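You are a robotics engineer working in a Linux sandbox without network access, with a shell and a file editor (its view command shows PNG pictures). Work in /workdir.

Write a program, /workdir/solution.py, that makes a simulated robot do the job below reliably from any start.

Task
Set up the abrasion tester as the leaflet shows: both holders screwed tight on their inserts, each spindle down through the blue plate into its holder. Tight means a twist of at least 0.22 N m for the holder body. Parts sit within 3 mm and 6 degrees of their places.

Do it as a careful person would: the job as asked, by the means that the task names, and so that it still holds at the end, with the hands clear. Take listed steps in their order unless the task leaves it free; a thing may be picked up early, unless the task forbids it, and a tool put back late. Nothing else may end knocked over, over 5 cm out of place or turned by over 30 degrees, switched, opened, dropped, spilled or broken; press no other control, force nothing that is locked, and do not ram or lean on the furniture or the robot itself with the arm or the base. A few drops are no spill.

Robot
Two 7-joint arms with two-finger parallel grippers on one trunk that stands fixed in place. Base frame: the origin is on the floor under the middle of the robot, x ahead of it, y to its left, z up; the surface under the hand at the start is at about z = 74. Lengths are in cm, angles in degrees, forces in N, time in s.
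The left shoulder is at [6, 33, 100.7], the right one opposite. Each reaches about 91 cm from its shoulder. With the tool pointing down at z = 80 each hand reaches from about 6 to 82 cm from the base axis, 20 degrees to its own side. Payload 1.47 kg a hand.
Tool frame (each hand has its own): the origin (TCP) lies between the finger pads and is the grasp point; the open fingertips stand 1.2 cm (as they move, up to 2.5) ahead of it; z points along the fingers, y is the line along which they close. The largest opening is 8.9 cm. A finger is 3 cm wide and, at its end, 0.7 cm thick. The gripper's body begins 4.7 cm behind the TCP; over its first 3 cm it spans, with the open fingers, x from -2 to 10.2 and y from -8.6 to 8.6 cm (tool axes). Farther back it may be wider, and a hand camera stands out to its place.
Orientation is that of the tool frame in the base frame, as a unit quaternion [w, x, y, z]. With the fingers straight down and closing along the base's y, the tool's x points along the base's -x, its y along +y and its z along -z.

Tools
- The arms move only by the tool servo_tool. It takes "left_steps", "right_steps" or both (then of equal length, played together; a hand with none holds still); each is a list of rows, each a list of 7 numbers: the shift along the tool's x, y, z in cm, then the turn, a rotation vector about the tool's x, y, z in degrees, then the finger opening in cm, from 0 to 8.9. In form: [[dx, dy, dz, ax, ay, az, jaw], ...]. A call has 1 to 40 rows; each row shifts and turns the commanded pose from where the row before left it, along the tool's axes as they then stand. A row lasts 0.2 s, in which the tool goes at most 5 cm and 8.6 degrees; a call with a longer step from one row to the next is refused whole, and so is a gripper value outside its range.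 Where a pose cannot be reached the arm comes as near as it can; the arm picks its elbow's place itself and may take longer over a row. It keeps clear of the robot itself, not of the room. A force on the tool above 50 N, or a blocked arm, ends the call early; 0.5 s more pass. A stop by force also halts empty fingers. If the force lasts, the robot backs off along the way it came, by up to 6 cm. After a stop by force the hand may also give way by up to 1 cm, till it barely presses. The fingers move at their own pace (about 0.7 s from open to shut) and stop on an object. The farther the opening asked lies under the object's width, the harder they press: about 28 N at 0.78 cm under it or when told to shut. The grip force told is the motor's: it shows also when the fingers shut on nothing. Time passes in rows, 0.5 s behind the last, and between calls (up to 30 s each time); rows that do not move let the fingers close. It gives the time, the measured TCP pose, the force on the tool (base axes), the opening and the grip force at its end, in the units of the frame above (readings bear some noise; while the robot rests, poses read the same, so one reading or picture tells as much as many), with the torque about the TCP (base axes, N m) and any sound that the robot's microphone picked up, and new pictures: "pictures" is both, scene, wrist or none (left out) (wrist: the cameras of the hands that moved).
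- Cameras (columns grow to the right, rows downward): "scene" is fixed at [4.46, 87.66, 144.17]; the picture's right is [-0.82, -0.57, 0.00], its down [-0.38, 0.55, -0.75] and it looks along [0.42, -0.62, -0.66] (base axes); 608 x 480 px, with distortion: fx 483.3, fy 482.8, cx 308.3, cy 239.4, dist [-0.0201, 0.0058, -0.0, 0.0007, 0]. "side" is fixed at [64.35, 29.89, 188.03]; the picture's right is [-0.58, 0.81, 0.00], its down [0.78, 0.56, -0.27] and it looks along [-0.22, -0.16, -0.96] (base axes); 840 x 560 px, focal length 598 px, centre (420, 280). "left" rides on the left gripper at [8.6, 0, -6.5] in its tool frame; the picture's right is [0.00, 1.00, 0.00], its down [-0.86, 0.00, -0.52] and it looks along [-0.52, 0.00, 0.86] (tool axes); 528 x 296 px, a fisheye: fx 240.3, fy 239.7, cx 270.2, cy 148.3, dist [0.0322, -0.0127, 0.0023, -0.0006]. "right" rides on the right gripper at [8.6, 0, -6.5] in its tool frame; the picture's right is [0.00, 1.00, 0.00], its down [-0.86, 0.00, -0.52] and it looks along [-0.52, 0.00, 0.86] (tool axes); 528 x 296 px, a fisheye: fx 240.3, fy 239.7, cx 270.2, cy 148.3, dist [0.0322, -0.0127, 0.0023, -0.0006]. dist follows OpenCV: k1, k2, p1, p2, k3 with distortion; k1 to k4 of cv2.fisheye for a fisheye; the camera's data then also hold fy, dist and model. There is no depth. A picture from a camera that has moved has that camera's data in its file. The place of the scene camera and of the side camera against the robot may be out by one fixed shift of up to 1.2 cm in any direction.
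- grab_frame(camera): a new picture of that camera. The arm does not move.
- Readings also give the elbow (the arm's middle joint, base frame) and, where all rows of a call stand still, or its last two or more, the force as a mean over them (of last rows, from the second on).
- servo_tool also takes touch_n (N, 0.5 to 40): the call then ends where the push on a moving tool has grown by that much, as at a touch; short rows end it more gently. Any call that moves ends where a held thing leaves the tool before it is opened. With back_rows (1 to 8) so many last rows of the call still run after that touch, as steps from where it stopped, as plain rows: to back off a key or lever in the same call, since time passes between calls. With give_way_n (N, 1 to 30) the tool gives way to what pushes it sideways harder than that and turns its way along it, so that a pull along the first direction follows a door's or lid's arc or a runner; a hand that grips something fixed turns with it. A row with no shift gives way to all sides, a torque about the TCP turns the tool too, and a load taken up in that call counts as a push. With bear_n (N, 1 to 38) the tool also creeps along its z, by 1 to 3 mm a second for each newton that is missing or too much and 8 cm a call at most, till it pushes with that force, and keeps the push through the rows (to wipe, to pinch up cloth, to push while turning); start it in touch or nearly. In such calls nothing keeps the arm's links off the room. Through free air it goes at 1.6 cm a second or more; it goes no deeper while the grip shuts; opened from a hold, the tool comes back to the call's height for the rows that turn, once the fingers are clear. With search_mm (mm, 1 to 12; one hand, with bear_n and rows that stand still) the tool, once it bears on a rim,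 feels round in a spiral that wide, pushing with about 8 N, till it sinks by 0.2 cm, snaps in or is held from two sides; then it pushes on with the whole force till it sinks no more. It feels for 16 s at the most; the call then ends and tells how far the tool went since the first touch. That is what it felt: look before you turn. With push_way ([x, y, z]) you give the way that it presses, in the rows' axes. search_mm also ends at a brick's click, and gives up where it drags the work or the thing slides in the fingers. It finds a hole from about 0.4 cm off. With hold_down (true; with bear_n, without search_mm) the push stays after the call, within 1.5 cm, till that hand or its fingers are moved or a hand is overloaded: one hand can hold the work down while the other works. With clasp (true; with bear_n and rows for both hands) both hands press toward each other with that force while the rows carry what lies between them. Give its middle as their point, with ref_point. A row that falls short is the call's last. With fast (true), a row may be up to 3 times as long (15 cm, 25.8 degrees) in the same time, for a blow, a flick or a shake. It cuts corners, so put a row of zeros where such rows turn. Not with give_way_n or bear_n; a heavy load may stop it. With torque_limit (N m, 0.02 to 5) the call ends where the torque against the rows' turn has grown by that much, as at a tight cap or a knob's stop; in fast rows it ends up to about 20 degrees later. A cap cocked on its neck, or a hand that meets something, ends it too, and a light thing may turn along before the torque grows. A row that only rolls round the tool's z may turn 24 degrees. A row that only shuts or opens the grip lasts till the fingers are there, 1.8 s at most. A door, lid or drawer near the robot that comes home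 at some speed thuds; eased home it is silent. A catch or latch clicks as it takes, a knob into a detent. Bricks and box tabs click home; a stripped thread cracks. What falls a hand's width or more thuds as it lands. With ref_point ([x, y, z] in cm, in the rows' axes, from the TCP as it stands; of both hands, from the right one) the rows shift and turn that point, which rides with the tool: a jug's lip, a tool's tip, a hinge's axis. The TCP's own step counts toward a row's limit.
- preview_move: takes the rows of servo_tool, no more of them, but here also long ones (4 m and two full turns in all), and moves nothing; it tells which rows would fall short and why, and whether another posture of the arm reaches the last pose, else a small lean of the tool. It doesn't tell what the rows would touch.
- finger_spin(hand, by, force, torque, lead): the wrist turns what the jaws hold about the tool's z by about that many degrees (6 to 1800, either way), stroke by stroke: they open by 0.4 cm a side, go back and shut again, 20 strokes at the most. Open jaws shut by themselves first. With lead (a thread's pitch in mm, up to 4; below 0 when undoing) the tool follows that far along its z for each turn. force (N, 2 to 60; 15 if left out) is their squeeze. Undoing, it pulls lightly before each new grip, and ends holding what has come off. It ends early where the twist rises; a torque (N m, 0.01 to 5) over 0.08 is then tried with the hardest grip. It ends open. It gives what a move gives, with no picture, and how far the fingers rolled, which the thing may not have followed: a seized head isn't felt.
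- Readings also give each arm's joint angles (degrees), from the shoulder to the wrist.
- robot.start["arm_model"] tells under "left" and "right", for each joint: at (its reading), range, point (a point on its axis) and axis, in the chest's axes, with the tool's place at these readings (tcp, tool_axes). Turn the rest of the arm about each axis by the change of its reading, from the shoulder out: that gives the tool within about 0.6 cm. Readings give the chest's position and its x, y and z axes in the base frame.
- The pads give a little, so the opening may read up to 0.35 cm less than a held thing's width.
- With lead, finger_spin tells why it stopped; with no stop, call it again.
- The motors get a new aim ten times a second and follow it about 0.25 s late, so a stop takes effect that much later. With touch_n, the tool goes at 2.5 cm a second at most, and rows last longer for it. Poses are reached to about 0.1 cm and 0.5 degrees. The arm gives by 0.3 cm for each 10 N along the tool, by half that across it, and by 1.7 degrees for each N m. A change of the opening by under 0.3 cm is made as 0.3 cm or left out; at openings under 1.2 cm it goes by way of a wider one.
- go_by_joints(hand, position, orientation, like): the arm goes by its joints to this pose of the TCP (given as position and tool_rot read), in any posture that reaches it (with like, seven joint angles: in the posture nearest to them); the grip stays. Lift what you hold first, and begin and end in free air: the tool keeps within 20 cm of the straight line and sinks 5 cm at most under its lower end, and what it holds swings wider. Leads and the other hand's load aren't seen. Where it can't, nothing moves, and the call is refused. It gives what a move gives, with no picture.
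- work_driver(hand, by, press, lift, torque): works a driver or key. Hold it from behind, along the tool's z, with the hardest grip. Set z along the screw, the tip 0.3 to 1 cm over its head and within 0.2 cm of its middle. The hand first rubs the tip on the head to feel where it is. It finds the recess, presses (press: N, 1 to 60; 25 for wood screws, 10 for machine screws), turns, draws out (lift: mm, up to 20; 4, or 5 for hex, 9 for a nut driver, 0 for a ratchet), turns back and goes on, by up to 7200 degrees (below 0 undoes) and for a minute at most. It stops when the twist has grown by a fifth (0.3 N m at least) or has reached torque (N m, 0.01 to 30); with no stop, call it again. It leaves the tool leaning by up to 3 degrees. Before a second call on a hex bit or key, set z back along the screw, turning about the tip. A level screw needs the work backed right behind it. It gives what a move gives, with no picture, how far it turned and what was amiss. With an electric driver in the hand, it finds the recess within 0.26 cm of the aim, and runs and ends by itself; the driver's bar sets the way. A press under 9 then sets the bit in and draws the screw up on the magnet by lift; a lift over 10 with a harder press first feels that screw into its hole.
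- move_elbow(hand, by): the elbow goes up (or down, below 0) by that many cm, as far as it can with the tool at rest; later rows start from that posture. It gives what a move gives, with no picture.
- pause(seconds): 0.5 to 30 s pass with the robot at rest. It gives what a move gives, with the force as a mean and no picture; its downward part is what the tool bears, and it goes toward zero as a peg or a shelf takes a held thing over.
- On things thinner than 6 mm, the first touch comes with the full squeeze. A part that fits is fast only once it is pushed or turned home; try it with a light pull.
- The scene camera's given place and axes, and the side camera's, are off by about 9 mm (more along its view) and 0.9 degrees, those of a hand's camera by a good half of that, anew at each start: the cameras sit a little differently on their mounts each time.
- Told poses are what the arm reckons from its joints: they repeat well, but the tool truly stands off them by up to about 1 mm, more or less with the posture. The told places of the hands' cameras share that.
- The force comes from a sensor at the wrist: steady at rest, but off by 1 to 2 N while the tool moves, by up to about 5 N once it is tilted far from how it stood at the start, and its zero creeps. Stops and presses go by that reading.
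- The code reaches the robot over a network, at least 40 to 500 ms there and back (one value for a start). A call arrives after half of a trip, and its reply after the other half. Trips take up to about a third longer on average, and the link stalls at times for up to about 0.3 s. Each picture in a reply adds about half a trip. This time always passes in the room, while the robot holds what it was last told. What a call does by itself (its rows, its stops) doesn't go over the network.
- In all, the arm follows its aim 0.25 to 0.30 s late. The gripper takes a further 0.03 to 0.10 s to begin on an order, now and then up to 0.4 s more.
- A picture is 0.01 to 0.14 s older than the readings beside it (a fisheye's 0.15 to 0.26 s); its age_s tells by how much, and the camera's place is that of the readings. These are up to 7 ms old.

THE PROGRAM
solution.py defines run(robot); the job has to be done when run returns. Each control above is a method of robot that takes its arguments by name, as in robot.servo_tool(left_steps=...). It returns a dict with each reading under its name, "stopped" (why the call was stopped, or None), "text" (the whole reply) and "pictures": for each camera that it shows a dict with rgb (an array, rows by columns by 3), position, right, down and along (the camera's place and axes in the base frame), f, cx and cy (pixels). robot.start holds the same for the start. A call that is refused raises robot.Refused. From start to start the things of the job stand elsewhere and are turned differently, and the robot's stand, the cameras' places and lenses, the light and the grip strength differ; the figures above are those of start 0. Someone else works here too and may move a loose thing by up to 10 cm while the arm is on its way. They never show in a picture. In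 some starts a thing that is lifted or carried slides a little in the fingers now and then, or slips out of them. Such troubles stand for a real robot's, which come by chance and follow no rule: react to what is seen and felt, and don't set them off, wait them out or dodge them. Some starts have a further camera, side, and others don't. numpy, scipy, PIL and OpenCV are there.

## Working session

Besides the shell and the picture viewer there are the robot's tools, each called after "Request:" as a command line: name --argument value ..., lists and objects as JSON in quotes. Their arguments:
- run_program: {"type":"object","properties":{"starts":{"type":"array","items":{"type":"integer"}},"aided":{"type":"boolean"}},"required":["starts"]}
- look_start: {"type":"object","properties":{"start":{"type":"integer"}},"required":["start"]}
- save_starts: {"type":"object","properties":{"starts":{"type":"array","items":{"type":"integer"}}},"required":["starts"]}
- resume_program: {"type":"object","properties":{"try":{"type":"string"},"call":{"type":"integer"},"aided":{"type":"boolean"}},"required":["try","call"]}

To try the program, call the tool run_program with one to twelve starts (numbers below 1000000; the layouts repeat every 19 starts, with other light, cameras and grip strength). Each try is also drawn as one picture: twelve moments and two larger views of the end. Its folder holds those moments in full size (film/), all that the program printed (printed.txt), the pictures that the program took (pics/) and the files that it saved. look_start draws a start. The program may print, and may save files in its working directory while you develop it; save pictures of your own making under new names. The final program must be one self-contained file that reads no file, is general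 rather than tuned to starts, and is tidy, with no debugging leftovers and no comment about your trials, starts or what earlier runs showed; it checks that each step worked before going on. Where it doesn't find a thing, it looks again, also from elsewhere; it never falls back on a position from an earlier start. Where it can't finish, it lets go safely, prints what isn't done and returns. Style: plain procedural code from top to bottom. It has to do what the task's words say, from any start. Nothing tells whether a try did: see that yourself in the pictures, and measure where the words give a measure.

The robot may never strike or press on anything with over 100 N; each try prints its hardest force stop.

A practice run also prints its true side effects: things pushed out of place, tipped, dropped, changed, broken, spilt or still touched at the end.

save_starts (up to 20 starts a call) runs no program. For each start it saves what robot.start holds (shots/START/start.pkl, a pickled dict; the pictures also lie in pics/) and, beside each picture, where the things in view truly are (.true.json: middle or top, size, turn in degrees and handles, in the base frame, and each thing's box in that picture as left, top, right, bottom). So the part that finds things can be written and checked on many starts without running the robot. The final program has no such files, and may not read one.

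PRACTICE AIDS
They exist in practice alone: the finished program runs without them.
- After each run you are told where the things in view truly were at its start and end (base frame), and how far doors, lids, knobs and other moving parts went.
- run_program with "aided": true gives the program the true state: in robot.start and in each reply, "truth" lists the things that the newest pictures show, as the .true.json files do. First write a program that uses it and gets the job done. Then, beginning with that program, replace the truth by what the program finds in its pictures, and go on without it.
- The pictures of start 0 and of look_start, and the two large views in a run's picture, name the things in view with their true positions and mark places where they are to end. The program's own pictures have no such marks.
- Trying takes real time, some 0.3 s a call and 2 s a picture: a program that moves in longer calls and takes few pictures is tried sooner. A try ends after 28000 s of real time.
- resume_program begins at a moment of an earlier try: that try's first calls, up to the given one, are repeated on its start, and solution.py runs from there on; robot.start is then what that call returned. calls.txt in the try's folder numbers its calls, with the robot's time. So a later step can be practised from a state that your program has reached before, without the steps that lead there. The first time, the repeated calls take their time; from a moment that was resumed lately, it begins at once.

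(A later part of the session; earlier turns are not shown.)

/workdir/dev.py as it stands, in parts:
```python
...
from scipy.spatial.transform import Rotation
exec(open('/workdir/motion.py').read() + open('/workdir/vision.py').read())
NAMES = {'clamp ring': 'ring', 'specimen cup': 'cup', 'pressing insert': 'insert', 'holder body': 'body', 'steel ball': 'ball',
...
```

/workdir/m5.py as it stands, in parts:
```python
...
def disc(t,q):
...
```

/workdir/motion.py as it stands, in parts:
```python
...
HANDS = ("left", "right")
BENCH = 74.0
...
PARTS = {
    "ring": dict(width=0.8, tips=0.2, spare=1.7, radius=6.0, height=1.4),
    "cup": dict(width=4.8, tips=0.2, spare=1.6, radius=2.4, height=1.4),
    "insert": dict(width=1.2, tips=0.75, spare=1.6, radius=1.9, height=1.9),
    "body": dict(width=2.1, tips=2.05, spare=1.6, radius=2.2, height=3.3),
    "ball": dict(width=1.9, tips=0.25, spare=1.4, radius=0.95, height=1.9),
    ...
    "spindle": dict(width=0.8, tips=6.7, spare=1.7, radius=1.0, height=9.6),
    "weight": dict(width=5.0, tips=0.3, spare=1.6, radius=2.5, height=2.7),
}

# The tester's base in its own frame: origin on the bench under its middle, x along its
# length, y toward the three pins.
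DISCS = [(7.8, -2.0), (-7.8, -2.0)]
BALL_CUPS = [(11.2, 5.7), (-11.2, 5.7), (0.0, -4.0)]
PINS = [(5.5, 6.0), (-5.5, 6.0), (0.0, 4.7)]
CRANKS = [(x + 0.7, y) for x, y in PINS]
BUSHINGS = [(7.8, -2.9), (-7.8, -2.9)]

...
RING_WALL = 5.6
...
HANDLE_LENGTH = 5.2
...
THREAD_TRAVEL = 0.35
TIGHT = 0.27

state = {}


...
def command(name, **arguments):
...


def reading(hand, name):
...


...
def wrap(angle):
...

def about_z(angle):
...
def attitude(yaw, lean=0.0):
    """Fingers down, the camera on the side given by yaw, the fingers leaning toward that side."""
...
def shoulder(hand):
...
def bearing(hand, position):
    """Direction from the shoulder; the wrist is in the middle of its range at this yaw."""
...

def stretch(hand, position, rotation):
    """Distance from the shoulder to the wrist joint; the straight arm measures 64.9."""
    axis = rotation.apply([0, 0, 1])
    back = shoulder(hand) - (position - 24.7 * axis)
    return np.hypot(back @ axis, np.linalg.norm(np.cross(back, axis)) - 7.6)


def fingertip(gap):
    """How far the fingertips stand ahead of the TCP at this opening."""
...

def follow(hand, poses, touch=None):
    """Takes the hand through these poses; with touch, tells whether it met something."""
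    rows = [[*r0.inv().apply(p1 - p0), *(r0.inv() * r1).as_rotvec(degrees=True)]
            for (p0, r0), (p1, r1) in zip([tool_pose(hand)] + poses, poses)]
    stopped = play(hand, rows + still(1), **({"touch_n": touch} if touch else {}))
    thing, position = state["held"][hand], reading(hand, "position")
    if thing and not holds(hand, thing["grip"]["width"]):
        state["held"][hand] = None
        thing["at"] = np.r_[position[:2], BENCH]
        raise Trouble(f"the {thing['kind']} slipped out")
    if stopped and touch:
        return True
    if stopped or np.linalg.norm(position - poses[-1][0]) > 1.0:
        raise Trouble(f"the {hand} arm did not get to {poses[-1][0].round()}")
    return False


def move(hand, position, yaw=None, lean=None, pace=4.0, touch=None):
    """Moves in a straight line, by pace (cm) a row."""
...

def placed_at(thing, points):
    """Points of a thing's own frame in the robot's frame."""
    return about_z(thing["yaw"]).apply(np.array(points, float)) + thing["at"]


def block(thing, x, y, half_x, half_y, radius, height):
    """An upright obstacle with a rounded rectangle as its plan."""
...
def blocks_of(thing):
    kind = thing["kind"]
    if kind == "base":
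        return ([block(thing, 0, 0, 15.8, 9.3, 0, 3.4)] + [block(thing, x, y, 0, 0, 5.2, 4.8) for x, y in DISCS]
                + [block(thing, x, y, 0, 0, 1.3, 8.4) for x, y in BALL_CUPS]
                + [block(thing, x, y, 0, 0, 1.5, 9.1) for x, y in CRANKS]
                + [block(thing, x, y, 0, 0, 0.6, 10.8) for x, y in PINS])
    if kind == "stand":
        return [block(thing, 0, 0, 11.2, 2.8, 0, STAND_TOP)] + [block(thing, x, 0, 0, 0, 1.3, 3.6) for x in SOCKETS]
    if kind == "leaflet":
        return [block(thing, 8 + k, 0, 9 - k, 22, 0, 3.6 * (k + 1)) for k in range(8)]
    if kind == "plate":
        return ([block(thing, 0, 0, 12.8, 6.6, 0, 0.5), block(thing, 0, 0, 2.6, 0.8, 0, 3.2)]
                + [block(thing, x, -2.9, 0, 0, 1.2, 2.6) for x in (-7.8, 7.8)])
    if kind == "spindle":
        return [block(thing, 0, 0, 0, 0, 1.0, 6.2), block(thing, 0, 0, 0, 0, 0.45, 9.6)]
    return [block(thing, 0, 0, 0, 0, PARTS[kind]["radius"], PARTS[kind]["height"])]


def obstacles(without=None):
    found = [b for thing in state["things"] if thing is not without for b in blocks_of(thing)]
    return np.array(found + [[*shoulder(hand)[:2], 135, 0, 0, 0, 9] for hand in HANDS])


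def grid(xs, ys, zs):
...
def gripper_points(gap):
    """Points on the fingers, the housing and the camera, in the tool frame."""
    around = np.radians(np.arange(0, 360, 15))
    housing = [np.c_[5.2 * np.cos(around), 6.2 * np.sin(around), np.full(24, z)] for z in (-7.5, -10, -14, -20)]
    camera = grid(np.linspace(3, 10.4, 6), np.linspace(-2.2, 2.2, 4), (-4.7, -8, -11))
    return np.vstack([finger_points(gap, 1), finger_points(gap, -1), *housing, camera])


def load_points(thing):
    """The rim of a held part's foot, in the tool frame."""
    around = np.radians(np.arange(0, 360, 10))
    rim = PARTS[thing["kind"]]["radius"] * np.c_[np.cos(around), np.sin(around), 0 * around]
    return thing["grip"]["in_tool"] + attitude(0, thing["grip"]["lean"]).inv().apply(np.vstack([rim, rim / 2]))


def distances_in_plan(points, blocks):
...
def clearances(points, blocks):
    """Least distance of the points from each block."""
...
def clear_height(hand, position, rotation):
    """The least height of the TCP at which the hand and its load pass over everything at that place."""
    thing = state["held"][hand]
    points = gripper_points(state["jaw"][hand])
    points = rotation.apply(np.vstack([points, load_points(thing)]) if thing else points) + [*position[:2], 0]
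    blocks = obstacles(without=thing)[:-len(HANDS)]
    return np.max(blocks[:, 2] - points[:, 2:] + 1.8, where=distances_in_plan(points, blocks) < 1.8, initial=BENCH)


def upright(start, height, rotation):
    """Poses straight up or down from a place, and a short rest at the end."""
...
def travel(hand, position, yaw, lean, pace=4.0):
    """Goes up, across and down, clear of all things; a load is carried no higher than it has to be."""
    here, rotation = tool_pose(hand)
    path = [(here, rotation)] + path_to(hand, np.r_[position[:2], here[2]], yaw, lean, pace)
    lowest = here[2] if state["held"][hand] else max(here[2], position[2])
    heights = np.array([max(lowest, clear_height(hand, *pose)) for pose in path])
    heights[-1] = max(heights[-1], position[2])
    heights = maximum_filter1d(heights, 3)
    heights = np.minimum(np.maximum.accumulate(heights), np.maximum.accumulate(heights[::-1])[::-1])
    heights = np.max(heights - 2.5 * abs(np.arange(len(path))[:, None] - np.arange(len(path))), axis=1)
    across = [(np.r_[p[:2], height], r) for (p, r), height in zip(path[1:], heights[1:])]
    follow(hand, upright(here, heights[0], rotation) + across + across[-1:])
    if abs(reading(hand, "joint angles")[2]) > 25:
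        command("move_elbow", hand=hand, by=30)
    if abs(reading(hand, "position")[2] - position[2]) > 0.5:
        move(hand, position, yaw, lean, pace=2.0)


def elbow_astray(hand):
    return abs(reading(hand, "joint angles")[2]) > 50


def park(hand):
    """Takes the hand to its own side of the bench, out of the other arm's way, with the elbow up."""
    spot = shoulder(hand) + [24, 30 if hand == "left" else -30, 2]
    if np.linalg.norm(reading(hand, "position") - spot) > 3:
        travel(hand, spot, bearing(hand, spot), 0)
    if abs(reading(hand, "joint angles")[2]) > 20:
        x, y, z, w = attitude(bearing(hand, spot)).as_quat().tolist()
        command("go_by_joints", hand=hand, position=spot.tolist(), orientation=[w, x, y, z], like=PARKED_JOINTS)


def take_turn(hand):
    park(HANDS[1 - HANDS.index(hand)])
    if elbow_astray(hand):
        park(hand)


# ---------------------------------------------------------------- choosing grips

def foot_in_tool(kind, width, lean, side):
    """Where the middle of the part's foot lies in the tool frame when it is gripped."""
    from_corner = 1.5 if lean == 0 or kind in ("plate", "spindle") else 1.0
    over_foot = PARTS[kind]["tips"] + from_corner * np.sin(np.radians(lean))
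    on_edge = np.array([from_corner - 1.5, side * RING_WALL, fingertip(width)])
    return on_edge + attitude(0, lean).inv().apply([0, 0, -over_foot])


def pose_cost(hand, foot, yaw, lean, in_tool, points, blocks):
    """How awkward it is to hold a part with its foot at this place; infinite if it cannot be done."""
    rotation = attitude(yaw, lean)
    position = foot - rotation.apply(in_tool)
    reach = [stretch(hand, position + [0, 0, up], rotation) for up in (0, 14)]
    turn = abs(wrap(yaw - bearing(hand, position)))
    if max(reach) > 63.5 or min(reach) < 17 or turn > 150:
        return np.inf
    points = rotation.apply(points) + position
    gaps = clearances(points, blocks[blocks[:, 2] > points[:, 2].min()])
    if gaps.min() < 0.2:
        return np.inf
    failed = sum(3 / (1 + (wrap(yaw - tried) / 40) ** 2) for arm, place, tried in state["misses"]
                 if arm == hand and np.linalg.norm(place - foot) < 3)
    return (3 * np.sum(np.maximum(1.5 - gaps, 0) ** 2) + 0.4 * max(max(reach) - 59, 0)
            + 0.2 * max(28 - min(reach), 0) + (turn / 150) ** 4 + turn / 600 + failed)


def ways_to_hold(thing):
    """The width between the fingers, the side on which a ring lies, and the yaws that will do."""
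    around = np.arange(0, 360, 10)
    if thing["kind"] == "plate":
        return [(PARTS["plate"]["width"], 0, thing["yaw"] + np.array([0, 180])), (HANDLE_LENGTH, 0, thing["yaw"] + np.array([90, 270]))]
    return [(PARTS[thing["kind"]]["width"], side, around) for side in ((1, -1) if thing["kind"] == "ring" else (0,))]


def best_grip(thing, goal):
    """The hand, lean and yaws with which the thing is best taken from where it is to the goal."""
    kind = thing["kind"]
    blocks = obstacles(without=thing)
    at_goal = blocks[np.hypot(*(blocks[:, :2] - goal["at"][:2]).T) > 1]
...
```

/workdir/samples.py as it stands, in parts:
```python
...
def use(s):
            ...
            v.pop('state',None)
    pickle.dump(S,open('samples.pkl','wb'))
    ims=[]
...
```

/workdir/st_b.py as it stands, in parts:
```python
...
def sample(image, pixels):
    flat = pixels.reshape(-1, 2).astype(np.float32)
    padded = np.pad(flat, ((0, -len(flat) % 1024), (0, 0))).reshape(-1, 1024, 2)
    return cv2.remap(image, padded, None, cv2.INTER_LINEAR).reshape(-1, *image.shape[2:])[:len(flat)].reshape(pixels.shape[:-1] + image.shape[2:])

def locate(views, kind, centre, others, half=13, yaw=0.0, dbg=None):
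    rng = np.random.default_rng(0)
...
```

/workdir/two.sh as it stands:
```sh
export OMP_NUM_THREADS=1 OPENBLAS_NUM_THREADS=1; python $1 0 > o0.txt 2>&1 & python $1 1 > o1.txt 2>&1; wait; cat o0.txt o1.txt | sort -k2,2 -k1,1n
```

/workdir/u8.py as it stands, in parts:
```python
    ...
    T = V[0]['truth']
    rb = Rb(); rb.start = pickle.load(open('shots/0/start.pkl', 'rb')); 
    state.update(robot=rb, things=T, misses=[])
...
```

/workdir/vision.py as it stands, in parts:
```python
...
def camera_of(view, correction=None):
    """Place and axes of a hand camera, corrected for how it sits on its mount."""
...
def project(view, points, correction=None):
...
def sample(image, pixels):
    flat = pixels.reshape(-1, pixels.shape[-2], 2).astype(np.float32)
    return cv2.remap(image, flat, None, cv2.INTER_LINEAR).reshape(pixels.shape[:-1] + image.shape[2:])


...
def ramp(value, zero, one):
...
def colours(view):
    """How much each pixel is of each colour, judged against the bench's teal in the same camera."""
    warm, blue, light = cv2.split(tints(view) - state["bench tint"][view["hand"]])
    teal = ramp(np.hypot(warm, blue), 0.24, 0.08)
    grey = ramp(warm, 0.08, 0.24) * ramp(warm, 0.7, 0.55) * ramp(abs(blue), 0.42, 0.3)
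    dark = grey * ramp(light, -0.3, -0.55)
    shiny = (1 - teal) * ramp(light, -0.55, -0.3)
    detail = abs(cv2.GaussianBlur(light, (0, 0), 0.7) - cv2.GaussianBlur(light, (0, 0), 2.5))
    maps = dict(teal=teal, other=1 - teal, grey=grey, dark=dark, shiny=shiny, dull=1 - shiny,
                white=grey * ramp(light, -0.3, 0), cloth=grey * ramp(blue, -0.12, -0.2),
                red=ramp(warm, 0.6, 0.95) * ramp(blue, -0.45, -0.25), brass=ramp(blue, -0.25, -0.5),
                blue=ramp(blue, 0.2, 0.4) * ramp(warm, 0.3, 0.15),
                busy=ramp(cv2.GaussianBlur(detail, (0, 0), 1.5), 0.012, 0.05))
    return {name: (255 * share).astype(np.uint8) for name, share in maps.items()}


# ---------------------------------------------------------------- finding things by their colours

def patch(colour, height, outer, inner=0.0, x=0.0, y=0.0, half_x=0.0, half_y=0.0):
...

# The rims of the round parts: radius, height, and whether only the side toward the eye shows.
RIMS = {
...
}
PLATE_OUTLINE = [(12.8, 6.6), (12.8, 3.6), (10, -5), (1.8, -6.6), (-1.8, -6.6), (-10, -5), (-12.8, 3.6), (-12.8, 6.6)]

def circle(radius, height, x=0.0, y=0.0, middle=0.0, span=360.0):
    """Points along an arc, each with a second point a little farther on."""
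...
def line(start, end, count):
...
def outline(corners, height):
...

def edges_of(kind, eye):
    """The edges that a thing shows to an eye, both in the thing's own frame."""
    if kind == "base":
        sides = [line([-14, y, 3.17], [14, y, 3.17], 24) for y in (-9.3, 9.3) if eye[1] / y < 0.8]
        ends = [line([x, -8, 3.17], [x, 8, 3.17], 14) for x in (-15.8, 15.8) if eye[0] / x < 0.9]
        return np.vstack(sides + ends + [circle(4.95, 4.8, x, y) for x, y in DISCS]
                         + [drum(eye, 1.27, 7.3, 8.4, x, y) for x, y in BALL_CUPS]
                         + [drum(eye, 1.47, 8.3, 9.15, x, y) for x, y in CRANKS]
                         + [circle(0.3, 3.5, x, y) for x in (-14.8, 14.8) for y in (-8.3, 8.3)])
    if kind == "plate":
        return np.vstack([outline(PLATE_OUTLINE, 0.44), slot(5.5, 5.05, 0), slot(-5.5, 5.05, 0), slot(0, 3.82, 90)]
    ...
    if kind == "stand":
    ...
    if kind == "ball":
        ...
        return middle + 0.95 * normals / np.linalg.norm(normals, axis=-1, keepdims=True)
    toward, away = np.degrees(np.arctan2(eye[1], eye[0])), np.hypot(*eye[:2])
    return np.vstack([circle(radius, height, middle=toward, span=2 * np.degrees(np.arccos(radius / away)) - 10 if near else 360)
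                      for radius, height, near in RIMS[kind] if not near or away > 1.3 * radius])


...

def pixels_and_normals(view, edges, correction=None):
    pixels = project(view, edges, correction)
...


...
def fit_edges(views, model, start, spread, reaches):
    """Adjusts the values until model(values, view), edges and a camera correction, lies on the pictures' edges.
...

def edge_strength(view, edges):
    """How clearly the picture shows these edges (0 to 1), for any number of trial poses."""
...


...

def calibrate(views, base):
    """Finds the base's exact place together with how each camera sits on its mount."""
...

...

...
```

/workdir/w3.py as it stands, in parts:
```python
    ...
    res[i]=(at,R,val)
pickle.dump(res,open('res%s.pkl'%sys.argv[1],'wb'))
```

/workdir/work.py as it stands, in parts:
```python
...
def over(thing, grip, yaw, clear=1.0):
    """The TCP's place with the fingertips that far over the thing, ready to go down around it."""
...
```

```bash
cd /workdir; python - <<'EOF'
s = open('motion.py').read()
def rep(a, b, n=1):
    global s
    assert s.count(a) >= 1, a
    s = s.replace(a, b) if n == 0 else s.replace(a, b, n)

rep('''    "weight": dict(width=5.0, tips=0.3, spare=1.6, radius=2.5, height=2.7),
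}
''', '''    "weight": dict(width=5.0, tips=0.3, spare=1.6, radius=2.5, height=2.7),
}

# For a part that lies in any way: the width that is gripped, how far up its axis the pads meet
# it, and the slant (degrees) from which it still falls back on its foot.
RESCUES = {
    "ring": (0.8, 0.85, 10), "cup": (4.8, 0.75, 55), "insert": (3.8, 0.3, 50), "body": (4.3, 1.3, 30),
    "ball": (1.9, 0.95, 180), "plate": (1.6, 2.2, 10), "spindle": (0.8, 8.2, 0), "weight": (5.0, 1.35, 30),
}
''')
rep('''TIGHT = 0.27
''', '''TIGHT = 0.27
UPRIGHT = Rotation.identity()
LEANS = (0, 15, -15, 30, -30, 45, 60)
''')
rep('''def stretch(hand, position, rotation):
    """Distance from the shoulder to the wrist joint; the straight arm measures 64.9."""
    axis = rotation.apply([0, 0, 1])
    back = shoulder(hand) - (position - 24.7 * axis)
    return np.hypot(back @ axis, np.linalg.norm(np.cross(back, axis)) - 7.6)
''', '''def unit_across(vector, axis):
    across = vector - (vector @ axis) * axis
    return across / (np.linalg.norm(across) + 1e-9)


def wrist_joint(hand, position, rotation):
    axis = rotation.apply([0, 0, 1])
    back = position - 24.7 * axis
    return back + 7.6 * unit_across(shoulder(hand) - back, axis)


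def stretch(hand, position, rotation):
    """Distance from the shoulder to the wrist joint; the straight arm measures 64.9."""
    return np.linalg.norm(wrist_joint(hand, position, rotation) - shoulder(hand))
''')
rep('''def placed_at(thing, points):
    """Points of a thing's own frame in the robot's frame."""
    return about_z(thing["yaw"]).apply(np.array(points, float)) + thing["at"]
''', '''def orientation(thing):
    return thing.get("tilt", UPRIGHT) * about_z(thing["yaw"])


def axis_of(thing):
    return orientation(thing).apply([0, 0, 1])


def slant(thing):
    return np.degrees(np.arccos(np.clip(axis_of(thing)[2], -1, 1)))


def placed_at(thing, points):
    """Points of a thing's own frame in the robot's frame."""
    return orientation(thing).apply(np.array(points, float)) + thing["at"]
''')
rep('''    kind = thing["kind"]
    if kind == "base":
        return ([block(thing, 0, 0, 15.8''', '''    kind = thing["kind"]
    if slant(thing) > 1:
        radius, height = PARTS[kind]["radius"], PARTS[kind]["height"]
        return [[*placed_at(thing, [0, 0, z])[:2], placed_at(thing, hull(kind))[:, 2].max(), 0, 0, 0, radius]
                for z in np.linspace(0, height, 6)]
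    if kind == "base":
        return ([block(thing, 0, 0, 15.8''')
rep("return [block(thing, 8 + k, 0, 9 - k, 22, 0, 3.6 * (k + 1)) for k in range(8)]", "return [block(thing, 8.5 + k / 2, 0, 8.5 - k / 2, 22, 0, 3.6 * (k + 1)) for k in range(8)]")
rep("block(thing, 0, 0, 0, 0, 0.45, 9.6)]", "block(thing, 0, 0, 0, 0, 0.6, 9.6)]")
rep("135, 0, 0, 0, 9] for hand", "135, 0, 0, 0, 12] for hand")
rep('''    around = np.radians(np.arange(0, 360, 15))
    housing = [np.c_[5.2 * np.cos(around), 6.2 * np.sin(around), np.full(24, z)] for z in (-7.5, -10, -14, -20)]
''', '''    around = np.radians(np.arange(0, 360, 12))
    housing = [np.c_[size * 5.3 * np.cos(around), size * 6.3 * np.sin(around), np.full(30, z)]
               for size, z in ((0.6, -7), (0.8, -7), (1, -7.3), (1, -8.5), (1, -10), (1, -12), (1, -14), (1, -17), (1, -20))]
''')
rep('''def load_points(thing):
    """The rim of a held part's foot, in the tool frame."""
    around = np.radians(np.arange(0, 360, 10))
    rim = PARTS[thing["kind"]]["radius"] * np.c_[np.cos(around), np.sin(around), 0 * around]
    return thing["grip"]["in_tool"] + attitude(0, thing["grip"]["lean"]).inv().apply(np.vstack([rim, rim / 2]))
''', '''def with_wrist(hand, position, rotation, points):
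    """Points of the tool frame in the robot's frame, and the underside of the wrist joint."""
    underside = grid(*[np.linspace(-4, 4, 5)] * 2, [-6]) + wrist_joint(hand, position, rotation)
    return np.vstack([rotation.apply(points) + position, underside])


def load_points(kind, grip):
    """The outline of a held part, in the tool frame; the plate counts as a disc."""
    points = np.vstack([circle(radius, 0)[:, 0] for radius in (14.4, 10, 5)]) if kind == "plate" else hull(kind)
    return grip["in_tool"] + attitude(0, grip["lean"]).inv().apply(points)
''')
rep('''    points = rotation.apply(np.vstack([points, load_points(thing)]) if thing else points) + [*position[:2], 0]
    blocks = obstacles(without=thing)[:-len(HANDS)]
    return np.max(blocks[:, 2] - points[:, 2:] + 1.8, where=distances_in_plan(points, blocks) < 1.8, initial=BENCH)
''', '''    points = with_wrist(hand, position, rotation, np.vstack([points, load_points(thing["kind"], thing["grip"])]) if thing else points)
    blocks = obstacles(without=thing)[:-len(HANDS)]
    lacking = np.max(blocks[:, 2] - points[:, 2:], where=distances_in_plan(points, blocks) < 1.8, initial=BENCH - points[:, 2].min())
    return position[2] + lacking + 1.8
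''')
rep('''    lowest = here[2] if state["held"][hand] else max(here[2], position[2])
    heights = np.array([max(lowest, clear_height(hand, *pose)) for pose in path])
    heights[-1] = max(heights[-1], position[2])
''', '''    lowest = here[2] if state["held"][hand] else max(min(here[2], BENCH + 17), position[2])
    heights = np.array([max(lowest, clear_height(hand, *pose)) for pose in path])
    heights[[0, -1]] = np.maximum(heights[[0, -1]], [here[2], position[2]])
''')
rep('''    follow(hand, upright(here, heights[0], rotation) + across + across[-1:])
    if abs(reading(hand, "joint angles")[2]) > 25:
        command("move_elbow", hand=hand, by=30)
    if abs(reading(hand, "position")[2] - position[2]) > 0.5:
        move(hand, position, yaw, lean, pace=2.0)


def elbow_astray(hand):
    return abs(reading(hand, "joint angles")[2]) > 50
''', '''    follow(hand, upright(here, heights[0], rotation) + across + across[-1:], slack=4.0)
    if abs(reading(hand, "joint angles")[2]) > 25:
        command("move_elbow", hand=hand, by=30)
    if np.linalg.norm(reading(hand, "position") - position) > 0.5:
        move(hand, position, yaw, lean, pace=2.0)


def arm_astray(hand, by):
    """Tells if the elbow has sunk by that much, or the wrist has twisted over."""
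    joints = reading(hand, "joint angles")
    return abs(joints[2]) > by or abs(joints[4]) > by + 20 or joints[5] < 10
''')
rep('''    if abs(reading(hand, "joint angles")[2]) > 20:
        x, y''', '''    if arm_astray(hand, 20):
        x, y''')
rep("    if elbow_astray(hand):", "    if arm_astray(hand, 50):")
rep("def follow(hand, poses, touch=None):", "def follow(hand, poses, touch=None, slack=1.0):")
rep("np.linalg.norm(position - poses[-1][0]) > 1.0:", "np.linalg.norm(position - poses[-1][0]) > slack:")
rep('''        thing["at"] = np.r_[position[:2], BENCH]
''', '''        thing["at"] = np.r_[position[:2], BENCH]
''')
s = s[:s.index("# ---------------------------------------------------------------- choosing grips")]
s += '''# ---------------------------------------------------------------- choosing grips

def make_grip(hand, width, pad, height, aside, lean, take_lean):
    """The spot `pad` of the tool frame meets the part `height` up its axis and `aside` from it.

    The part is taken at take_lean and stands upright when the tool has the lean `lean`."""
    in_tool = np.add(pad, [0, aside, 0]) + attitude(0, lean).inv().apply([0, 0, -height])
    return dict(hand=hand, width=width, pad=np.array(pad), height=height, aside=aside, lean=lean, take_lean=take_lean, in_tool=in_tool)


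def take_position(thing, grip, yaw):
    rotation, axis = attitude(yaw, grip["take_lean"]), axis_of(thing)
    across = unit_across(rotation.apply([0, 1, 0]), axis)
    return thing["at"] + grip["height"] * axis - grip["aside"] * across - rotation.apply(grip["pad"])


def release_point(kind, goal):
    """Where the part's foot is when the fingers let go: in its place, or as deep as the ledge lets them."""
    return np.r_[goal["at"][:2], max(goal["at"][2], goal["ledge"] - PARTS[kind]["tips"])]


def swept_points(kind, width):
    return np.vstack([gripper_points(width + extra) for extra in (0, PARTS[kind]["spare"])])


def pose_cost(hand, position, yaw, lean, points, blocks):
    """How awkward this pose of the hand is; infinite if it cannot be taken."""
    rotation = attitude(yaw, lean)
    reach = [stretch(hand, position + [0, 0, up], rotation) for up in (0, 14)]
    turn = abs(wrap(yaw - bearing(hand, position)))
    if max(reach) > 63.5 or min(reach) < 17 or turn > 150:
        return np.inf
    points = with_wrist(hand, position, rotation, points)
    lowest = points[:, 2].min()
    gaps = clearances(points, blocks[(blocks[:, 2] > lowest) & (distances_in_plan(position[None], blocks)[0] < 35)])
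    if lowest < BENCH + 0.1 or np.any(gaps < 0.12):
        return np.inf
    failed = sum(3 / (1 + (wrap(yaw - tried_yaw) / 40) ** 2 + ((lean - tried_lean) / 40) ** 2)
                 for arm, place, tried_yaw, tried_lean in state["misses"] if arm == hand and np.linalg.norm((place - position)[:2]) < 4)
    return (3 * np.sum(np.maximum(1.5 - gaps, 0) ** 2) + 0.4 * max(max(reach) - 59, 0)
            + 0.2 * max(28 - min(reach), 0) + (turn / 150) ** 4 + turn / 600 + failed)


def leaving_costs(thing, grip, goal, yaws):
    """For each yaw, how awkward it is to set the part in its place with this grip."""
    blocks, points = obstacles(without=thing), swept_points(thing["kind"], grip["width"])
    blocks = blocks[np.hypot(*(blocks[:, :2] - goal["at"][:2]).T) > 1]
    positions = [release_point(thing["kind"], goal) - attitude(yaw, grip["lean"]).apply(grip["in_tool"]) for yaw in yaws]
    return np.array([pose_cost(grip["hand"], position, yaw, grip["lean"], points, blocks) for position, yaw in zip(positions, yaws)])


def ways_to_hold(thing, width):
    """The width between the fingers, how far from the part's axis they meet, and the yaws that will do."""
    x, y, _ = axis_of(thing)
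    around = np.arange(0, 360, 10) + np.degrees(np.arctan2(y, x))
    if thing["kind"] == "plate":
        return [(width, 0, thing["yaw"] + np.array([0, 180])), (HANDLE_LENGTH, 0, thing["yaw"] + np.array([90, 270]))]
    return [(width, aside, around) for aside in ((RING_WALL, -RING_WALL) if thing["kind"] == "ring" else (0,))]


def upright_grip(thing, goal):
    """The best grip with which a standing part goes straight to the goal."""
    kind, best = thing["kind"], dict(cost=np.inf)
    blocks = obstacles(without=thing)
    blocks = blocks[(np.hypot(*(blocks[:, :2] - thing["at"][:2]).T) > 1) | (blocks[:, 6] > PARTS[kind]["radius"] + 1)]
    for lean, hand, (width, aside, yaws) in itertools.product((0, 12, 20, 28, 36), HANDS, ways_to_hold(thing, PARTS[kind]["width"])):
        handicap = (lean / 10) ** 1.5 + 5 * (width == HANDLE_LENGTH)
        if handicap > best["cost"]:
            continue
        from_corner = 1.5 if lean == 0 or kind in ("plate", "spindle") else 1.0
        height = PARTS[kind]["tips"] + from_corner * np.sin(np.radians(lean))
        grip = make_grip(hand, width, [from_corner - 1.5, 0, fingertip(width)], height, aside, lean, lean)
        points = swept_points(kind, width)
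        taking = np.array([pose_cost(hand, take_position(thing, grip, yaw), yaw, lean, points, blocks) for yaw in yaws])
        if np.isinf(taking.min()):
            continue
        later = yaws + goal["yaw"] - thing["yaw"] if kind == "plate" else yaws
        leaving = leaving_costs(thing, grip, goal, later)
        first, second = [np.argmin(taking + leaving)] * 2 if kind == "plate" else (taking.argmin(), leaving.argmin())
        cost = handicap + taking[first] + leaving[second]
        if cost < best["cost"]:
            best = dict(grip, cost=cost, take_yaw=yaws[first], leave_yaw=later[second])
    return best


def all_grips(thing):
    """The ways to take a part as it lies, each at its best yaw and with the cost of taking it so."""
    kind, axis, blocks = thing["kind"], axis_of(thing), obstacles(without=thing)
    girth, height, _ = RESCUES[kind]
    sideways = (0,) if kind in ("ring", "plate", "spindle") else (0, 0.9, -0.9)
    grips = {}
    for width, aside, yaws in ways_to_hold(thing, girth):
        points = swept_points(kind, width)
        for yaw, take_lean, hand, x, depth in itertools.product(yaws, LEANS, HANDS, sideways, (1.3, 0.7, 0.35)):
            forward, across, up = about_z(-yaw).apply(axis)
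            askew, lean = np.degrees(np.arcsin(abs(across))), wrap(take_lean + np.degrees(np.arctan2(forward, up)))
            if askew > 21 or (kind in ("ring", "plate") and not -20 < lean < 40):
                continue
            grip = make_grip(hand, width, [x, 0, fingertip(width) - depth], height, aside, lean, take_lean)
            cost = pose_cost(hand, take_position(thing, grip, yaw), yaw, take_lean, points, blocks)
            cost += (askew / 9) ** 2 + (take_lean / 35) ** 2 + abs(x) + 0.6 / depth + 3 * (width == HANDLE_LENGTH)
            alike = hand, round(lean / 10)
            if cost < grips.get(alike, dict(cost=np.inf))["cost"]:
                grips[alike] = dict(grip, cost=cost, take_yaw=yaw)
    return list(grips.values())


def lying_spindle_grip(thing, goal, grips):
    """The best grip with which a lying spindle can be stood straight into its place."""
    best, yaws = dict(cost=np.inf), np.arange(0, 360, 10)
    for grip in grips:
        if -45 < grip["lean"] < 92:
            leaving = leaving_costs(thing, grip, goal, yaws)
            cost = grip["cost"] + leaving.min() + (grip["lean"] / 45) ** 2
            if cost < best["cost"]:
                best = dict(grip, cost=cost, leave_yaw=yaws[leaving.argmin()])
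    return best


def free_spots(thing):
    """The roomiest places on the bench that lie between the parts' first places, central ones first."""
    spots = np.array([(a + b) / 2 for a, b in itertools.combinations_with_replacement(state["first places"], 2)])
    room = distances_in_plan(spots, obstacles(without=thing)).min(1) - PARTS[thing["kind"]]["radius"] - 4 * (thing["kind"] == "spindle")
    merit = np.minimum(room, 6) - 10 * (room < 1) - np.hypot(spots[:, 0] - 50, spots[:, 1]) / 12
    chosen = []
    for spot in spots[np.argsort(-merit)]:
        if all(np.linalg.norm(spot - other) > 8 for other in chosen):
            chosen.append(spot)
    return chosen[:5]


def slant_cost(kind, degrees):
    """What it means to leave a part on the bench at this slant: a spindle can only lie, the rest should stand."""
    if kind == "spindle":
        return abs(degrees - 90) / 3
    return 0 if kind == "ball" else degrees / 12 + 8 * (degrees > RESCUES[kind][2])


def aside_grip(thing, grips):
    """The best grip, spot and pose with which a part is set on the bench, as near to upright as it can be."""
    kind, best = thing["kind"], dict(cost=np.inf)
    blocks, spots = obstacles(without=thing), free_spots(thing)
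    options = [(grip["cost"] + slant_cost(kind, abs(wrap(grip["lean"] - lean))) + (lean / 35) ** 2, k, lean)
               for k, grip in enumerate(grips) for lean in (*LEANS, np.clip(grip["lean"], -30, 60))]
    for least, k, lean in sorted(options):
        if least > best["cost"] - 0.5:
            break
        grip = grips[k]
        points, load = swept_points(kind, grip["width"]), load_points(kind, grip)
        lowest_of_load, lowest_of_hand = (attitude(0, lean).apply(p)[:, 2].min() for p in (load, points))
        drop = max(lowest_of_load - lowest_of_hand + 0.15, 0)
        for (rank, spot), yaw in itertools.product(enumerate(spots), range(0, 360, 20)):
            position = np.r_[(spot - attitude(yaw, lean).apply(load.mean(0)))[:2], BENCH + 0.15 - min(lowest_of_load, lowest_of_hand)]
            cost = least + 4 * drop + 0.2 * rank + pose_cost(grip["hand"], position, yaw, lean, points, blocks)
            if cost < best["cost"]:
                best = dict(grip, cost=cost, leave_yaw=yaw, leave_lean=lean, leave_position=position, spot=spot)
    return best
'''
open('motion.py', 'w').write(s)
EOF
```

```text
(no output)
```

```bash
cd /workdir; python - <<'EOF'
s = open('motion.py').read()
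def rep(a, b, n=1):
    global s
    assert s.count(a) >= 1, a
    s = s.replace(a, b) if n == 0 else s.replace(a, b, n)
rep("return [block(thing, 8.5 + k / 2, 0, 8.5 - k / 2, 22, 0, 3.6 * (k + 1)) for k in range(8)]", "return [block(thing, (17.3 + k) / 2, 0, (16.7 - k) / 2, 22, 0, 1.8 * (k + 1)) for k in range(16)]")
rep("blocks = blocks[(np.hypot(*(blocks[:, :2] - thing[\"at\"][:2]).T) > 1) | (blocks[:, 6] > PARTS[kind][\"radius\"] + 1)]", "blocks = blocks[np.hypot(*(blocks[:, :2] - thing[\"at\"][:2]).T) > 1]")
open('motion.py', 'w').write(s)

s = open('vision.py').read()
rep('''    flat = pixels.reshape(-1, pixels.shape[-2], 2).astype(np.float32)
    return cv2.remap(image, flat, None, cv2.INTER_LINEAR).reshape(pixels.shape[:-1] + image.shape[2:])
''', '''    flat = pixels.reshape(-1, 2).astype(np.float32)
    rows = np.pad(flat, ((0, -len(flat) % 512), (0, 0))).reshape(-1, 512, 2)
    values = cv2.remap(image, rows, None, cv2.INTER_LINEAR).reshape(-1, *image.shape[2:])
    return values[:len(flat)].reshape(pixels.shape[:-1] + image.shape[2:])
''')
rep('''                busy=ramp(cv2.GaussianBlur(detail, (0, 0), 1.5), 0.012, 0.05))
''', '''                busy=ramp(cv2.GaussianBlur(detail, (0, 0), 1.5), 0.012, 0.05))
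    maps["foam"] = maps["white"] * (1 - maps["cloth"])
    maps["steel"] = (np.prod([1 - maps[name] for name in ("teal", "cloth", "red", "brass", "blue")], axis=0)
                     * np.maximum(maps["busy"], 1 - maps["white"]))
    maps["plain"], maps["calm"] = 1 - maps["steel"], 1 - maps["busy"]
''')
a = s.index("# The rims of the round parts"); b = s.index("PLATE_OUTLINE =")
s = s[:a] + '''# The round parts as stacks of cylinders (radius, bottom, top), the rims of their bores (radius,
# height), and the height below which a part that stands in its place is hidden.
DRUMS = {
    "ring": [(5.98, 0.1, 1.42)],
    "cup": [(2.37, 0.13, 1.4)],
    "insert": [(1.88, 0.05, 0.55), (0.61, 0.55, 1.82)],
    "body": [(1.94, 0.12, 0.7), (2.14, 0.7, 1.91), (1.09, 1.91, 3.3)],
    "ball": [(0.95, 0.0, 1.9)],
    "spindle": [(0.38, 0.05, 5.28), (0.98, 5.28, 6.2), (0.38, 6.2, 9.55)],
    "weight": [(2.49, 0.12, 2.72)],
}
BORES = {"ring": [(5.28, 1.37), (5.28, 0.05)], "cup": [(2.0, 1.31), (1.42, 0)],
         "body": [(0.57, 3.13), (0.65, 0.1)], "weight": [(0.44, 2.62), (0.44, 0.1)]}
HIDDEN_BELOW = dict(ring=1.0, insert=0.5, spindle=5.2)
''' + s[b:]
rep('''def edges_of(kind, eye):''', '''def hull(kind):
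    """Points on the outside of a part, in its own frame."""
    if kind == "plate":
        return np.vstack([outline(PLATE_OUTLINE, 0)[:, 0], grid(np.linspace(-9, 9, 9), np.linspace(-4, 4, 5), [0])])
    return np.vstack([circle(radius, height)[::2, 0] for radius, bottom, top in DRUMS[kind] for height in (bottom, top)])


def round_edges(kind, eye):
    """The rims and flanks of a round part that the part itself does not hide."""
    toward, away = np.degrees(np.arctan2(eye[1], eye[0])), np.hypot(*eye[:2]) + 1e-6
    pieces = [circle(radius, height) for radius, height in BORES.get(kind, []) if (eye[2] > height) == (height > 0.5)]
    for radius, bottom, top in DRUMS[kind]:
        half = np.degrees(np.arccos(min(radius / away, 1)))
        for height, faced in ((top, eye[2] > top), (bottom, eye[2] < bottom)):
            joined = any(wider > radius and low - 0.01 < height < high + 0.01 for wider, low, high in DRUMS[kind])
            if not joined and (faced or half > 40):
                pieces.append(circle(radius, height, middle=toward, span=360 if faced else 2 * half - 10))
        length = (top - bottom) * away / np.linalg.norm(eye)
        for side in (-half, half) if length > 0.35 else ():
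            x, y, _ = about_z(toward + side).apply([radius, 0, 0])
            pieces.append(line([x, y, bottom], [x, y, top], int(3 * length) + 1))
    edges = np.vstack(pieces)
    rays = edges[:, :1] + np.linspace(0.01, 0.4, 60)[:, None] * (eye - edges[:, :1])
    hidden = [((np.hypot(rays[..., 0], rays[..., 1]) < radius - 0.04) & (rays[..., 2] > bottom) & (rays[..., 2] < top)).any(1)
              for radius, bottom, top in DRUMS[kind]]
    return edges[~np.any(hidden, axis=0)]


def edges_of(kind, eye):''')
a = s.index("    toward, away = np.degrees(np.arctan2(eye[1], eye[0])), np.hypot(*eye[:2])\n    return np.vstack([circle(radius, height, middle=toward"); b = s.index("def pixels_and_normals")
s = s[:a] + '''    return round_edges(kind, eye)


def edges_in(view, thing):
    edges = edges_of(thing["kind"], orientation(thing).inv().apply(camera_of(view)[0] - thing["at"]))
    return edges[edges[:, 0, 2] > HIDDEN_BELOW.get(thing["kind"], -1)] if slant(thing) < 1 else edges


''' + s[b:]
a = s.index("def edge_strength"); b = s.index("def calibrate")
s = s[:a] + '''def edge_strength(views, edges, blur=0.9):
    """How clearly the pictures show these edges (0 to 1); each has its own, for any number of trial poses."""
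    total, count = 0, 3 * len(views)
    for view, seen in zip(views, edges):
        smooth = cv2.GaussianBlur(view["rgb"].astype(np.float32), (0, 0), blur)
        pixels, normals = pixels_and_normals(view, seen)
        steps = np.linalg.norm(sample(smooth, pixels + blur * normals) - sample(smooth, pixels - blur * normals), axis=-1)
        clear = sample(view["clear"], pixels)
        total, count = total + np.sum(clear * steps / (steps + 25), -1), count + clear.sum(-1)
    return total / count


def middle(kind):
    """The point of a thing's own frame about which its trial poses are turned."""
    return np.array([0, 0, dict(spindle=5.75, plate=0.3).get(kind, PARTS[kind]["height"] / 2 if kind in PARTS else 0)])


def posed(kind, centre, rotation):
    x, y, _ = rotation.apply([1, 0, 0])
    yaw = np.degrees(np.arctan2(y, x))
    return dict(kind=kind, at=centre - rotation.apply(middle(kind)), yaw=yaw, tilt=rotation * about_z(-yaw))


def measure(views, thing, free, span=0.6):
    """Fits the thing's pose to the pictures; free lists which of x, y, z, tilt x, tilt y, yaw may change.

    Returns the thing as it is seen, with the share of its edges that were found."""
    kind = thing["kind"]
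    shapes = {id(view): edges_in(view, thing) - middle(kind) for view in views}

    def pose(values):
        change = np.zeros(6)
        change[free] = values
        return placed_at(thing, middle(kind)) + change[:3], Rotation.from_rotvec(change[3:], degrees=True) * orientation(thing)

    def model(values, view):
        centre, rotation = pose(values)
        return shapes[id(view)] @ rotation.as_matrix().T + centre, None

    steps = np.arange(-round(span / 0.05), round(span / 0.05) + 1) * 0.05
    shifts = grid(*[steps if axis in free and (axis < 2 or len(free) == 1) else [0] for axis in range(3)])
    strength = edge_strength(views, [model(0, view)[0] + shifts[:, None, None] for view in views])
    start = np.r_[shifts[np.argmax(strength - 0.05 * np.linalg.norm(shifts, axis=1))], 0, 0, 0][free]
    spread = np.array([0.3, 0.3, 0.3, 3, 3, 3])[free]
    values, share = fit_edges(views, model, start, spread, (8, 5, 3, 2) if kind == "plate" and span else (3, 2))
    return dict(posed(kind, *pose(values)), share=share)


''' + s[b:]
s += '''

# ---------------------------------------------------------------- finding a part however it lies

def band(colour, radius, *heights, facing=0):
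    """Points of one colour around a part's axis; facing tells if they show only from above (1) or below (-1)."""
    around = np.arange(16) * 2.4
    return colour, np.c_[radius * np.cos(around), radius * np.sin(around), np.linspace(heights[0], heights[-1], 16)], facing


SKINS = {
    "ring": [band("steel", 5.6, 0.4, 1.1), band("steel", -5.6, 0.4, 1.1)],
    "cup": [band("steel", 2.2, 0.7), band("plain", 3.2, 0.7), band("red", 1.0, 0.6, facing=1), band("red", 0.9, 0, facing=-1)],
    "insert": [band("foam", 1.3, 0.55, facing=1), band("foam", 0.3, 1.2, facing=1), band("brass", 1.3, 0, facing=-1)],
    "body": [band("brass", 1.7, 0.3, 1.7), band("brass", 0.7, 2.2, 3)],
    "ball": [band("steel", 0.5, 0.95), band("busy", 0.5, 0.95), band("shiny", 0.4, 0.95), band("calm", 2.0, 0.95)],
    "plate": [("blue", grid(np.linspace(-9.5, 9.5, 4), (-4.5, -2, 2, 6), [0.3]), 0)],
    "spindle": [band("steel", 0, 6.7, 9.3), band("dark", 0.6, 5.75), band("plain", 1.4, -1, 10.6), band("steel", 0, 0.3, 4.8)],
    "weight": [band("red", 2.0, 0.4, 2.3)],
}
SURROUNDS = ("plain", "calm")


def in_poses(points, centres, turns):
    return points @ turns.transpose(0, 2, 1) + centres[:, None]


def skin_match(views, kind, centres, turns):
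    """How well the pictures have the part's colours, for each trial pose (0 to 1)."""
    logarithms, weights = 0, 1e-3
    for colour, points, facing in SKINS[kind]:
        points = in_poses(points - middle(kind), centres, turns)
        total, count = 0, 1e-3
        for view in views:
            toward = camera_of(view)[0] - centres
            shows = ramp(facing * np.sum(turns[:, :, 2] * toward, 1) / np.linalg.norm(toward, axis=1), 0.2, 0.5) if facing else 1
            pixels = project(view, points)
            clear = sample(view["clear"], pixels)
            total = total + shows * np.mean(clear * sample(view["colours"][colour], pixels), 1) / 255
            count = count + shows * clear.mean(1)
        weight = np.minimum(count, 1) if facing else 1
        logarithms = logarithms + weight * np.log(total / np.maximum(count, 0.01 if facing else len(views) / 2) + 0.05)
        weights = weights + weight
    return np.exp(logarithms / weights)


def edge_match(views, kind, centres, turns, blur):
    """How well the pictures have the part's edges, for each trial pose (0 to 1)."""
    slopes = np.radians(np.arange(-90, 91, 10))
    table = [edges_of(kind, middle(kind) + 25 * np.array([np.cos(slope), 0, np.sin(slope)])) - middle(kind) for slope in slopes]
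    table = np.array([edges[np.linspace(0, len(edges) - 1, 56).astype(int)] for edges in table])
    trials = []
    for view in views:
        x, y, z = np.einsum("nji,nj->in", turns, camera_of(view)[0] - centres)
        rows = np.round(np.degrees(np.arctan2(z, np.hypot(x, y))) / 10).astype(int) + 9
        facing = turns if kind == "plate" else turns @ Rotation.from_euler("z", np.arctan2(y, x)[:, None]).as_matrix()
        trials.append(in_poses(table[rows].reshape(len(centres), -1, 3), centres, facing).reshape(len(centres), -1, 2, 3))
    return edge_strength(views, trials, blur)


def height_map(thing, centre):
    """The height of what lies around the centre, in cells of 0.25 cm; once as it is, once without its margins."""
    cells = np.arange(-30, 30.1, 0.25)
    blocks = obstacles(without=thing)
    inside = distances_in_plan(grid(cells, cells, [0]) + centre, blocks) <= 0
    heights = np.max(np.where(inside, blocks[:, 2], BENCH), axis=1).reshape(len(cells), -1).astype(np.float32)
    return dict(corner=centre[:2] - 30, outer=heights, inner=cv2.erode(heights, np.ones((7, 7))))


def height_under(ground, points, which="outer"):
    return sample(ground[which], ((points[..., :2] - ground["corner"])[..., ::-1] * 4).round())


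def first_guesses(views, thing, centre, ground, random):
    """Trial poses near the centre: standing on whatever is there, and lying any way where the colours are right."""
    kind, count = thing["kind"], 30000
    floor = grid(*[np.arange(-13, 13.1, 0.33)] * 2, [0]) + centre
    floor[:, 2] = height_under(ground, floor)
    standing = floor + middle(kind), Rotation.concatenate([about_z(thing["yaw"])] * len(floor))
    if kind == "ball":
        return standing
    if kind in ("ring", "plate"):
        rotations = Rotation.from_rotvec(random.normal(0, [12, 12, 15], (count, 3)), degrees=True) * about_z(thing["yaw"])
        centres = centre + random.normal(0, 5, (count, 3))
        points = in_poses(hull(kind)[::2] - middle(kind), centres, rotations.as_matrix())
        centres[:, 2] += np.max(height_under(ground, points) - points[..., 2], axis=1) + random.normal(0, 0.5, count)
    else:
        cloud, weights = np.vstack([floor + [0, 0, up] for up in np.arange(0.9, 7, 0.6)]), 1
        for view in views:
            own = [colour for colour, _, _ in SKINS[kind] if colour not in SURROUNDS] if kind != "spindle" else ["dark"]
            colour = cv2.GaussianBlur(np.max([view["colours"][name] for name in own], axis=0), (0, 0), 2) / 255
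            likely = (colour * np.sqrt(cv2.GaussianBlur(view["colours"]["busy"], (0, 0), 6) / 255) - 0.25) * view["clear"]
            weights = weights * (sample(likely, project(view, cloud)) + 0.27) ** (6 / len(views))
        centres = cloud[random.choice(len(cloud), count, p=weights / weights.sum())] + random.uniform(-0.2, 0.2, (count, 3))
        rotations = Rotation.random(count, random)
    return np.vstack([standing[0], centres]), Rotation.concatenate([standing[1], rotations])


def best_distinct(centres, rotations, values, count):
    order = np.argsort(-values)
    cells = np.c_[centres / 1.5, rotations.as_matrix()[:, :, 2] * 1.5].round()[order]
    return order[np.sort(np.unique(cells, axis=0, return_index=True)[1])][:count]


def likely_poses(views, thing, centre):
    """The few poses near the centre that fit the pictures best, found by trying, keeping and varying."""
    kind, random, ground = thing["kind"], np.random.default_rng(0), height_map(thing, centre)
    inside = np.vstack([points for colour, points, _ in SKINS[kind] if colour not in SURROUNDS]) - middle(kind)
    size = max(np.linalg.norm(inside, axis=1).max(), 1.5)

    def merits(centres, rotations, blur=None):
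        turns = rotations.as_matrix()
        points = in_poses(inside, centres, turns)
        free = np.mean(points[..., 2] > height_under(ground, points, "inner") - 0.2, axis=1)
        edges = edge_match(views, kind, centres, turns, blur) if blur else 1
        return skin_match(views, kind, centres, turns) * edges * free ** 2 * (1 + 0.08 * (turns[:, 2, 2] > 0.9999))

    centres, rotations = first_guesses(views, thing, centre, ground, random)
    kept = np.argsort(-merits(centres, rotations))[:9000]
    centres, rotations = centres[kept], rotations[kept]
    values = merits(centres, rotations, 2.5)
    for count, spread, blur in ((200, 0.6, 2.5), (120, 0.4, 2.5), (60, 0.3, 2), (40, 0.25, 1.5), (30, 0.15, 1.5),
                                (20, 0.12, 1.2), (12, 0.08, 1), (8, 0.05, 1)):
        kept = np.repeat(best_distinct(centres, rotations, values, count), 2400 // count)
        changes = random.normal(0, spread, (len(kept), 6))
        changes[::2400 // count] = 0
        changes[::1 if kind == "ball" else 3, 3:] = 0
        centres, rotations = centres[kept] + changes[:, :3], Rotation.from_rotvec(changes[:, 3:] / size) * rotations[kept]
        values = merits(centres, rotations, blur)
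    return [posed(kind, centres[k], rotations[k]) for k in best_distinct(centres, rotations, values, 5)]


def skin_of(views, thing):
    kind = thing["kind"]
    return skin_match(views, kind, placed_at(thing, middle(kind))[None], orientation(thing).as_matrix()[None])[0]
'''
open('vision.py', 'w').write(s)
EOF
cat > y1.py <<'EOF'
from samples import *
import sys
S=pickle.load(open('samples.pkl','rb'))
class R: start=pickle.load(open('shots/0/start.pkl','rb'))
idx=[int(a) for a in sys.argv[2:]] or range(int(sys.argv[1]),len(S),2)
res={}
def cands(V,kind,centre,yaw):
    out=[]
    for p in likely_poses(V,dict(kind=kind,yaw=yaw),centre):
        m=measure(V,p,[0,1,2] if kind=='ball' else [0,1,2,3,4,5] if kind=='plate' else [0,1,2,3,4],0)
        m['skin']=skin_of(V,m); m['edge']=edge_match(V,kind,placed_at(m,middle(kind))[None],orientation(m).as_matrix()[None],1.0)[0]
        out.append(m)
    return out
KINDS=list(PARTS)
for i in idx:
    s=S[i]; V=use(s); state['robot']=R; kind=s['kind']; c=np.array(s['true']['centre'])
    centre=s['start'] if len(V)==4 else np.r_[c[:2]+[2,-1.5],74]
    V=V[-4:]; t=time.time()
    yaw=s['true']['yaw']+10 if kind=='plate' else 0
    C=cands(V,kind,centre,yaw)
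    for m in C:
        mid=placed_at(m,[0,0,PARTS[kind]['height']/2]); tilt=slant(m); tt=s['true']['tilt']; dt=tilt-tt
        if kind in('weight','ring'): dt=min(tilt,180-tilt)-min(tt,180-tt)
        if kind=='ball': dt=0
        m['err']=np.linalg.norm(mid-c); m['dt']=dt
    k2=KINDS[(KINDS.index(kind)+1+i%7)%8]
    state['things']=state['things']+[min(C,key=lambda m:m['err'])]
    N=cands(V,k2,centre,0)
    res[i]=(kind,s['true'],C,k2,N); print(i,kind,'%.1f'%(time.time()-t),flush=True)
pickle.dump(res,open('res%s.pkl'%sys.argv[1],'wb'))
EOF
time sh two.sh y1.py | tail -3
```

```text
62 weight 11.1
64 weight 10.9
73 weight 9.8
real	7m13.201s
user	13m7.543s
sys	0m27.892s
```

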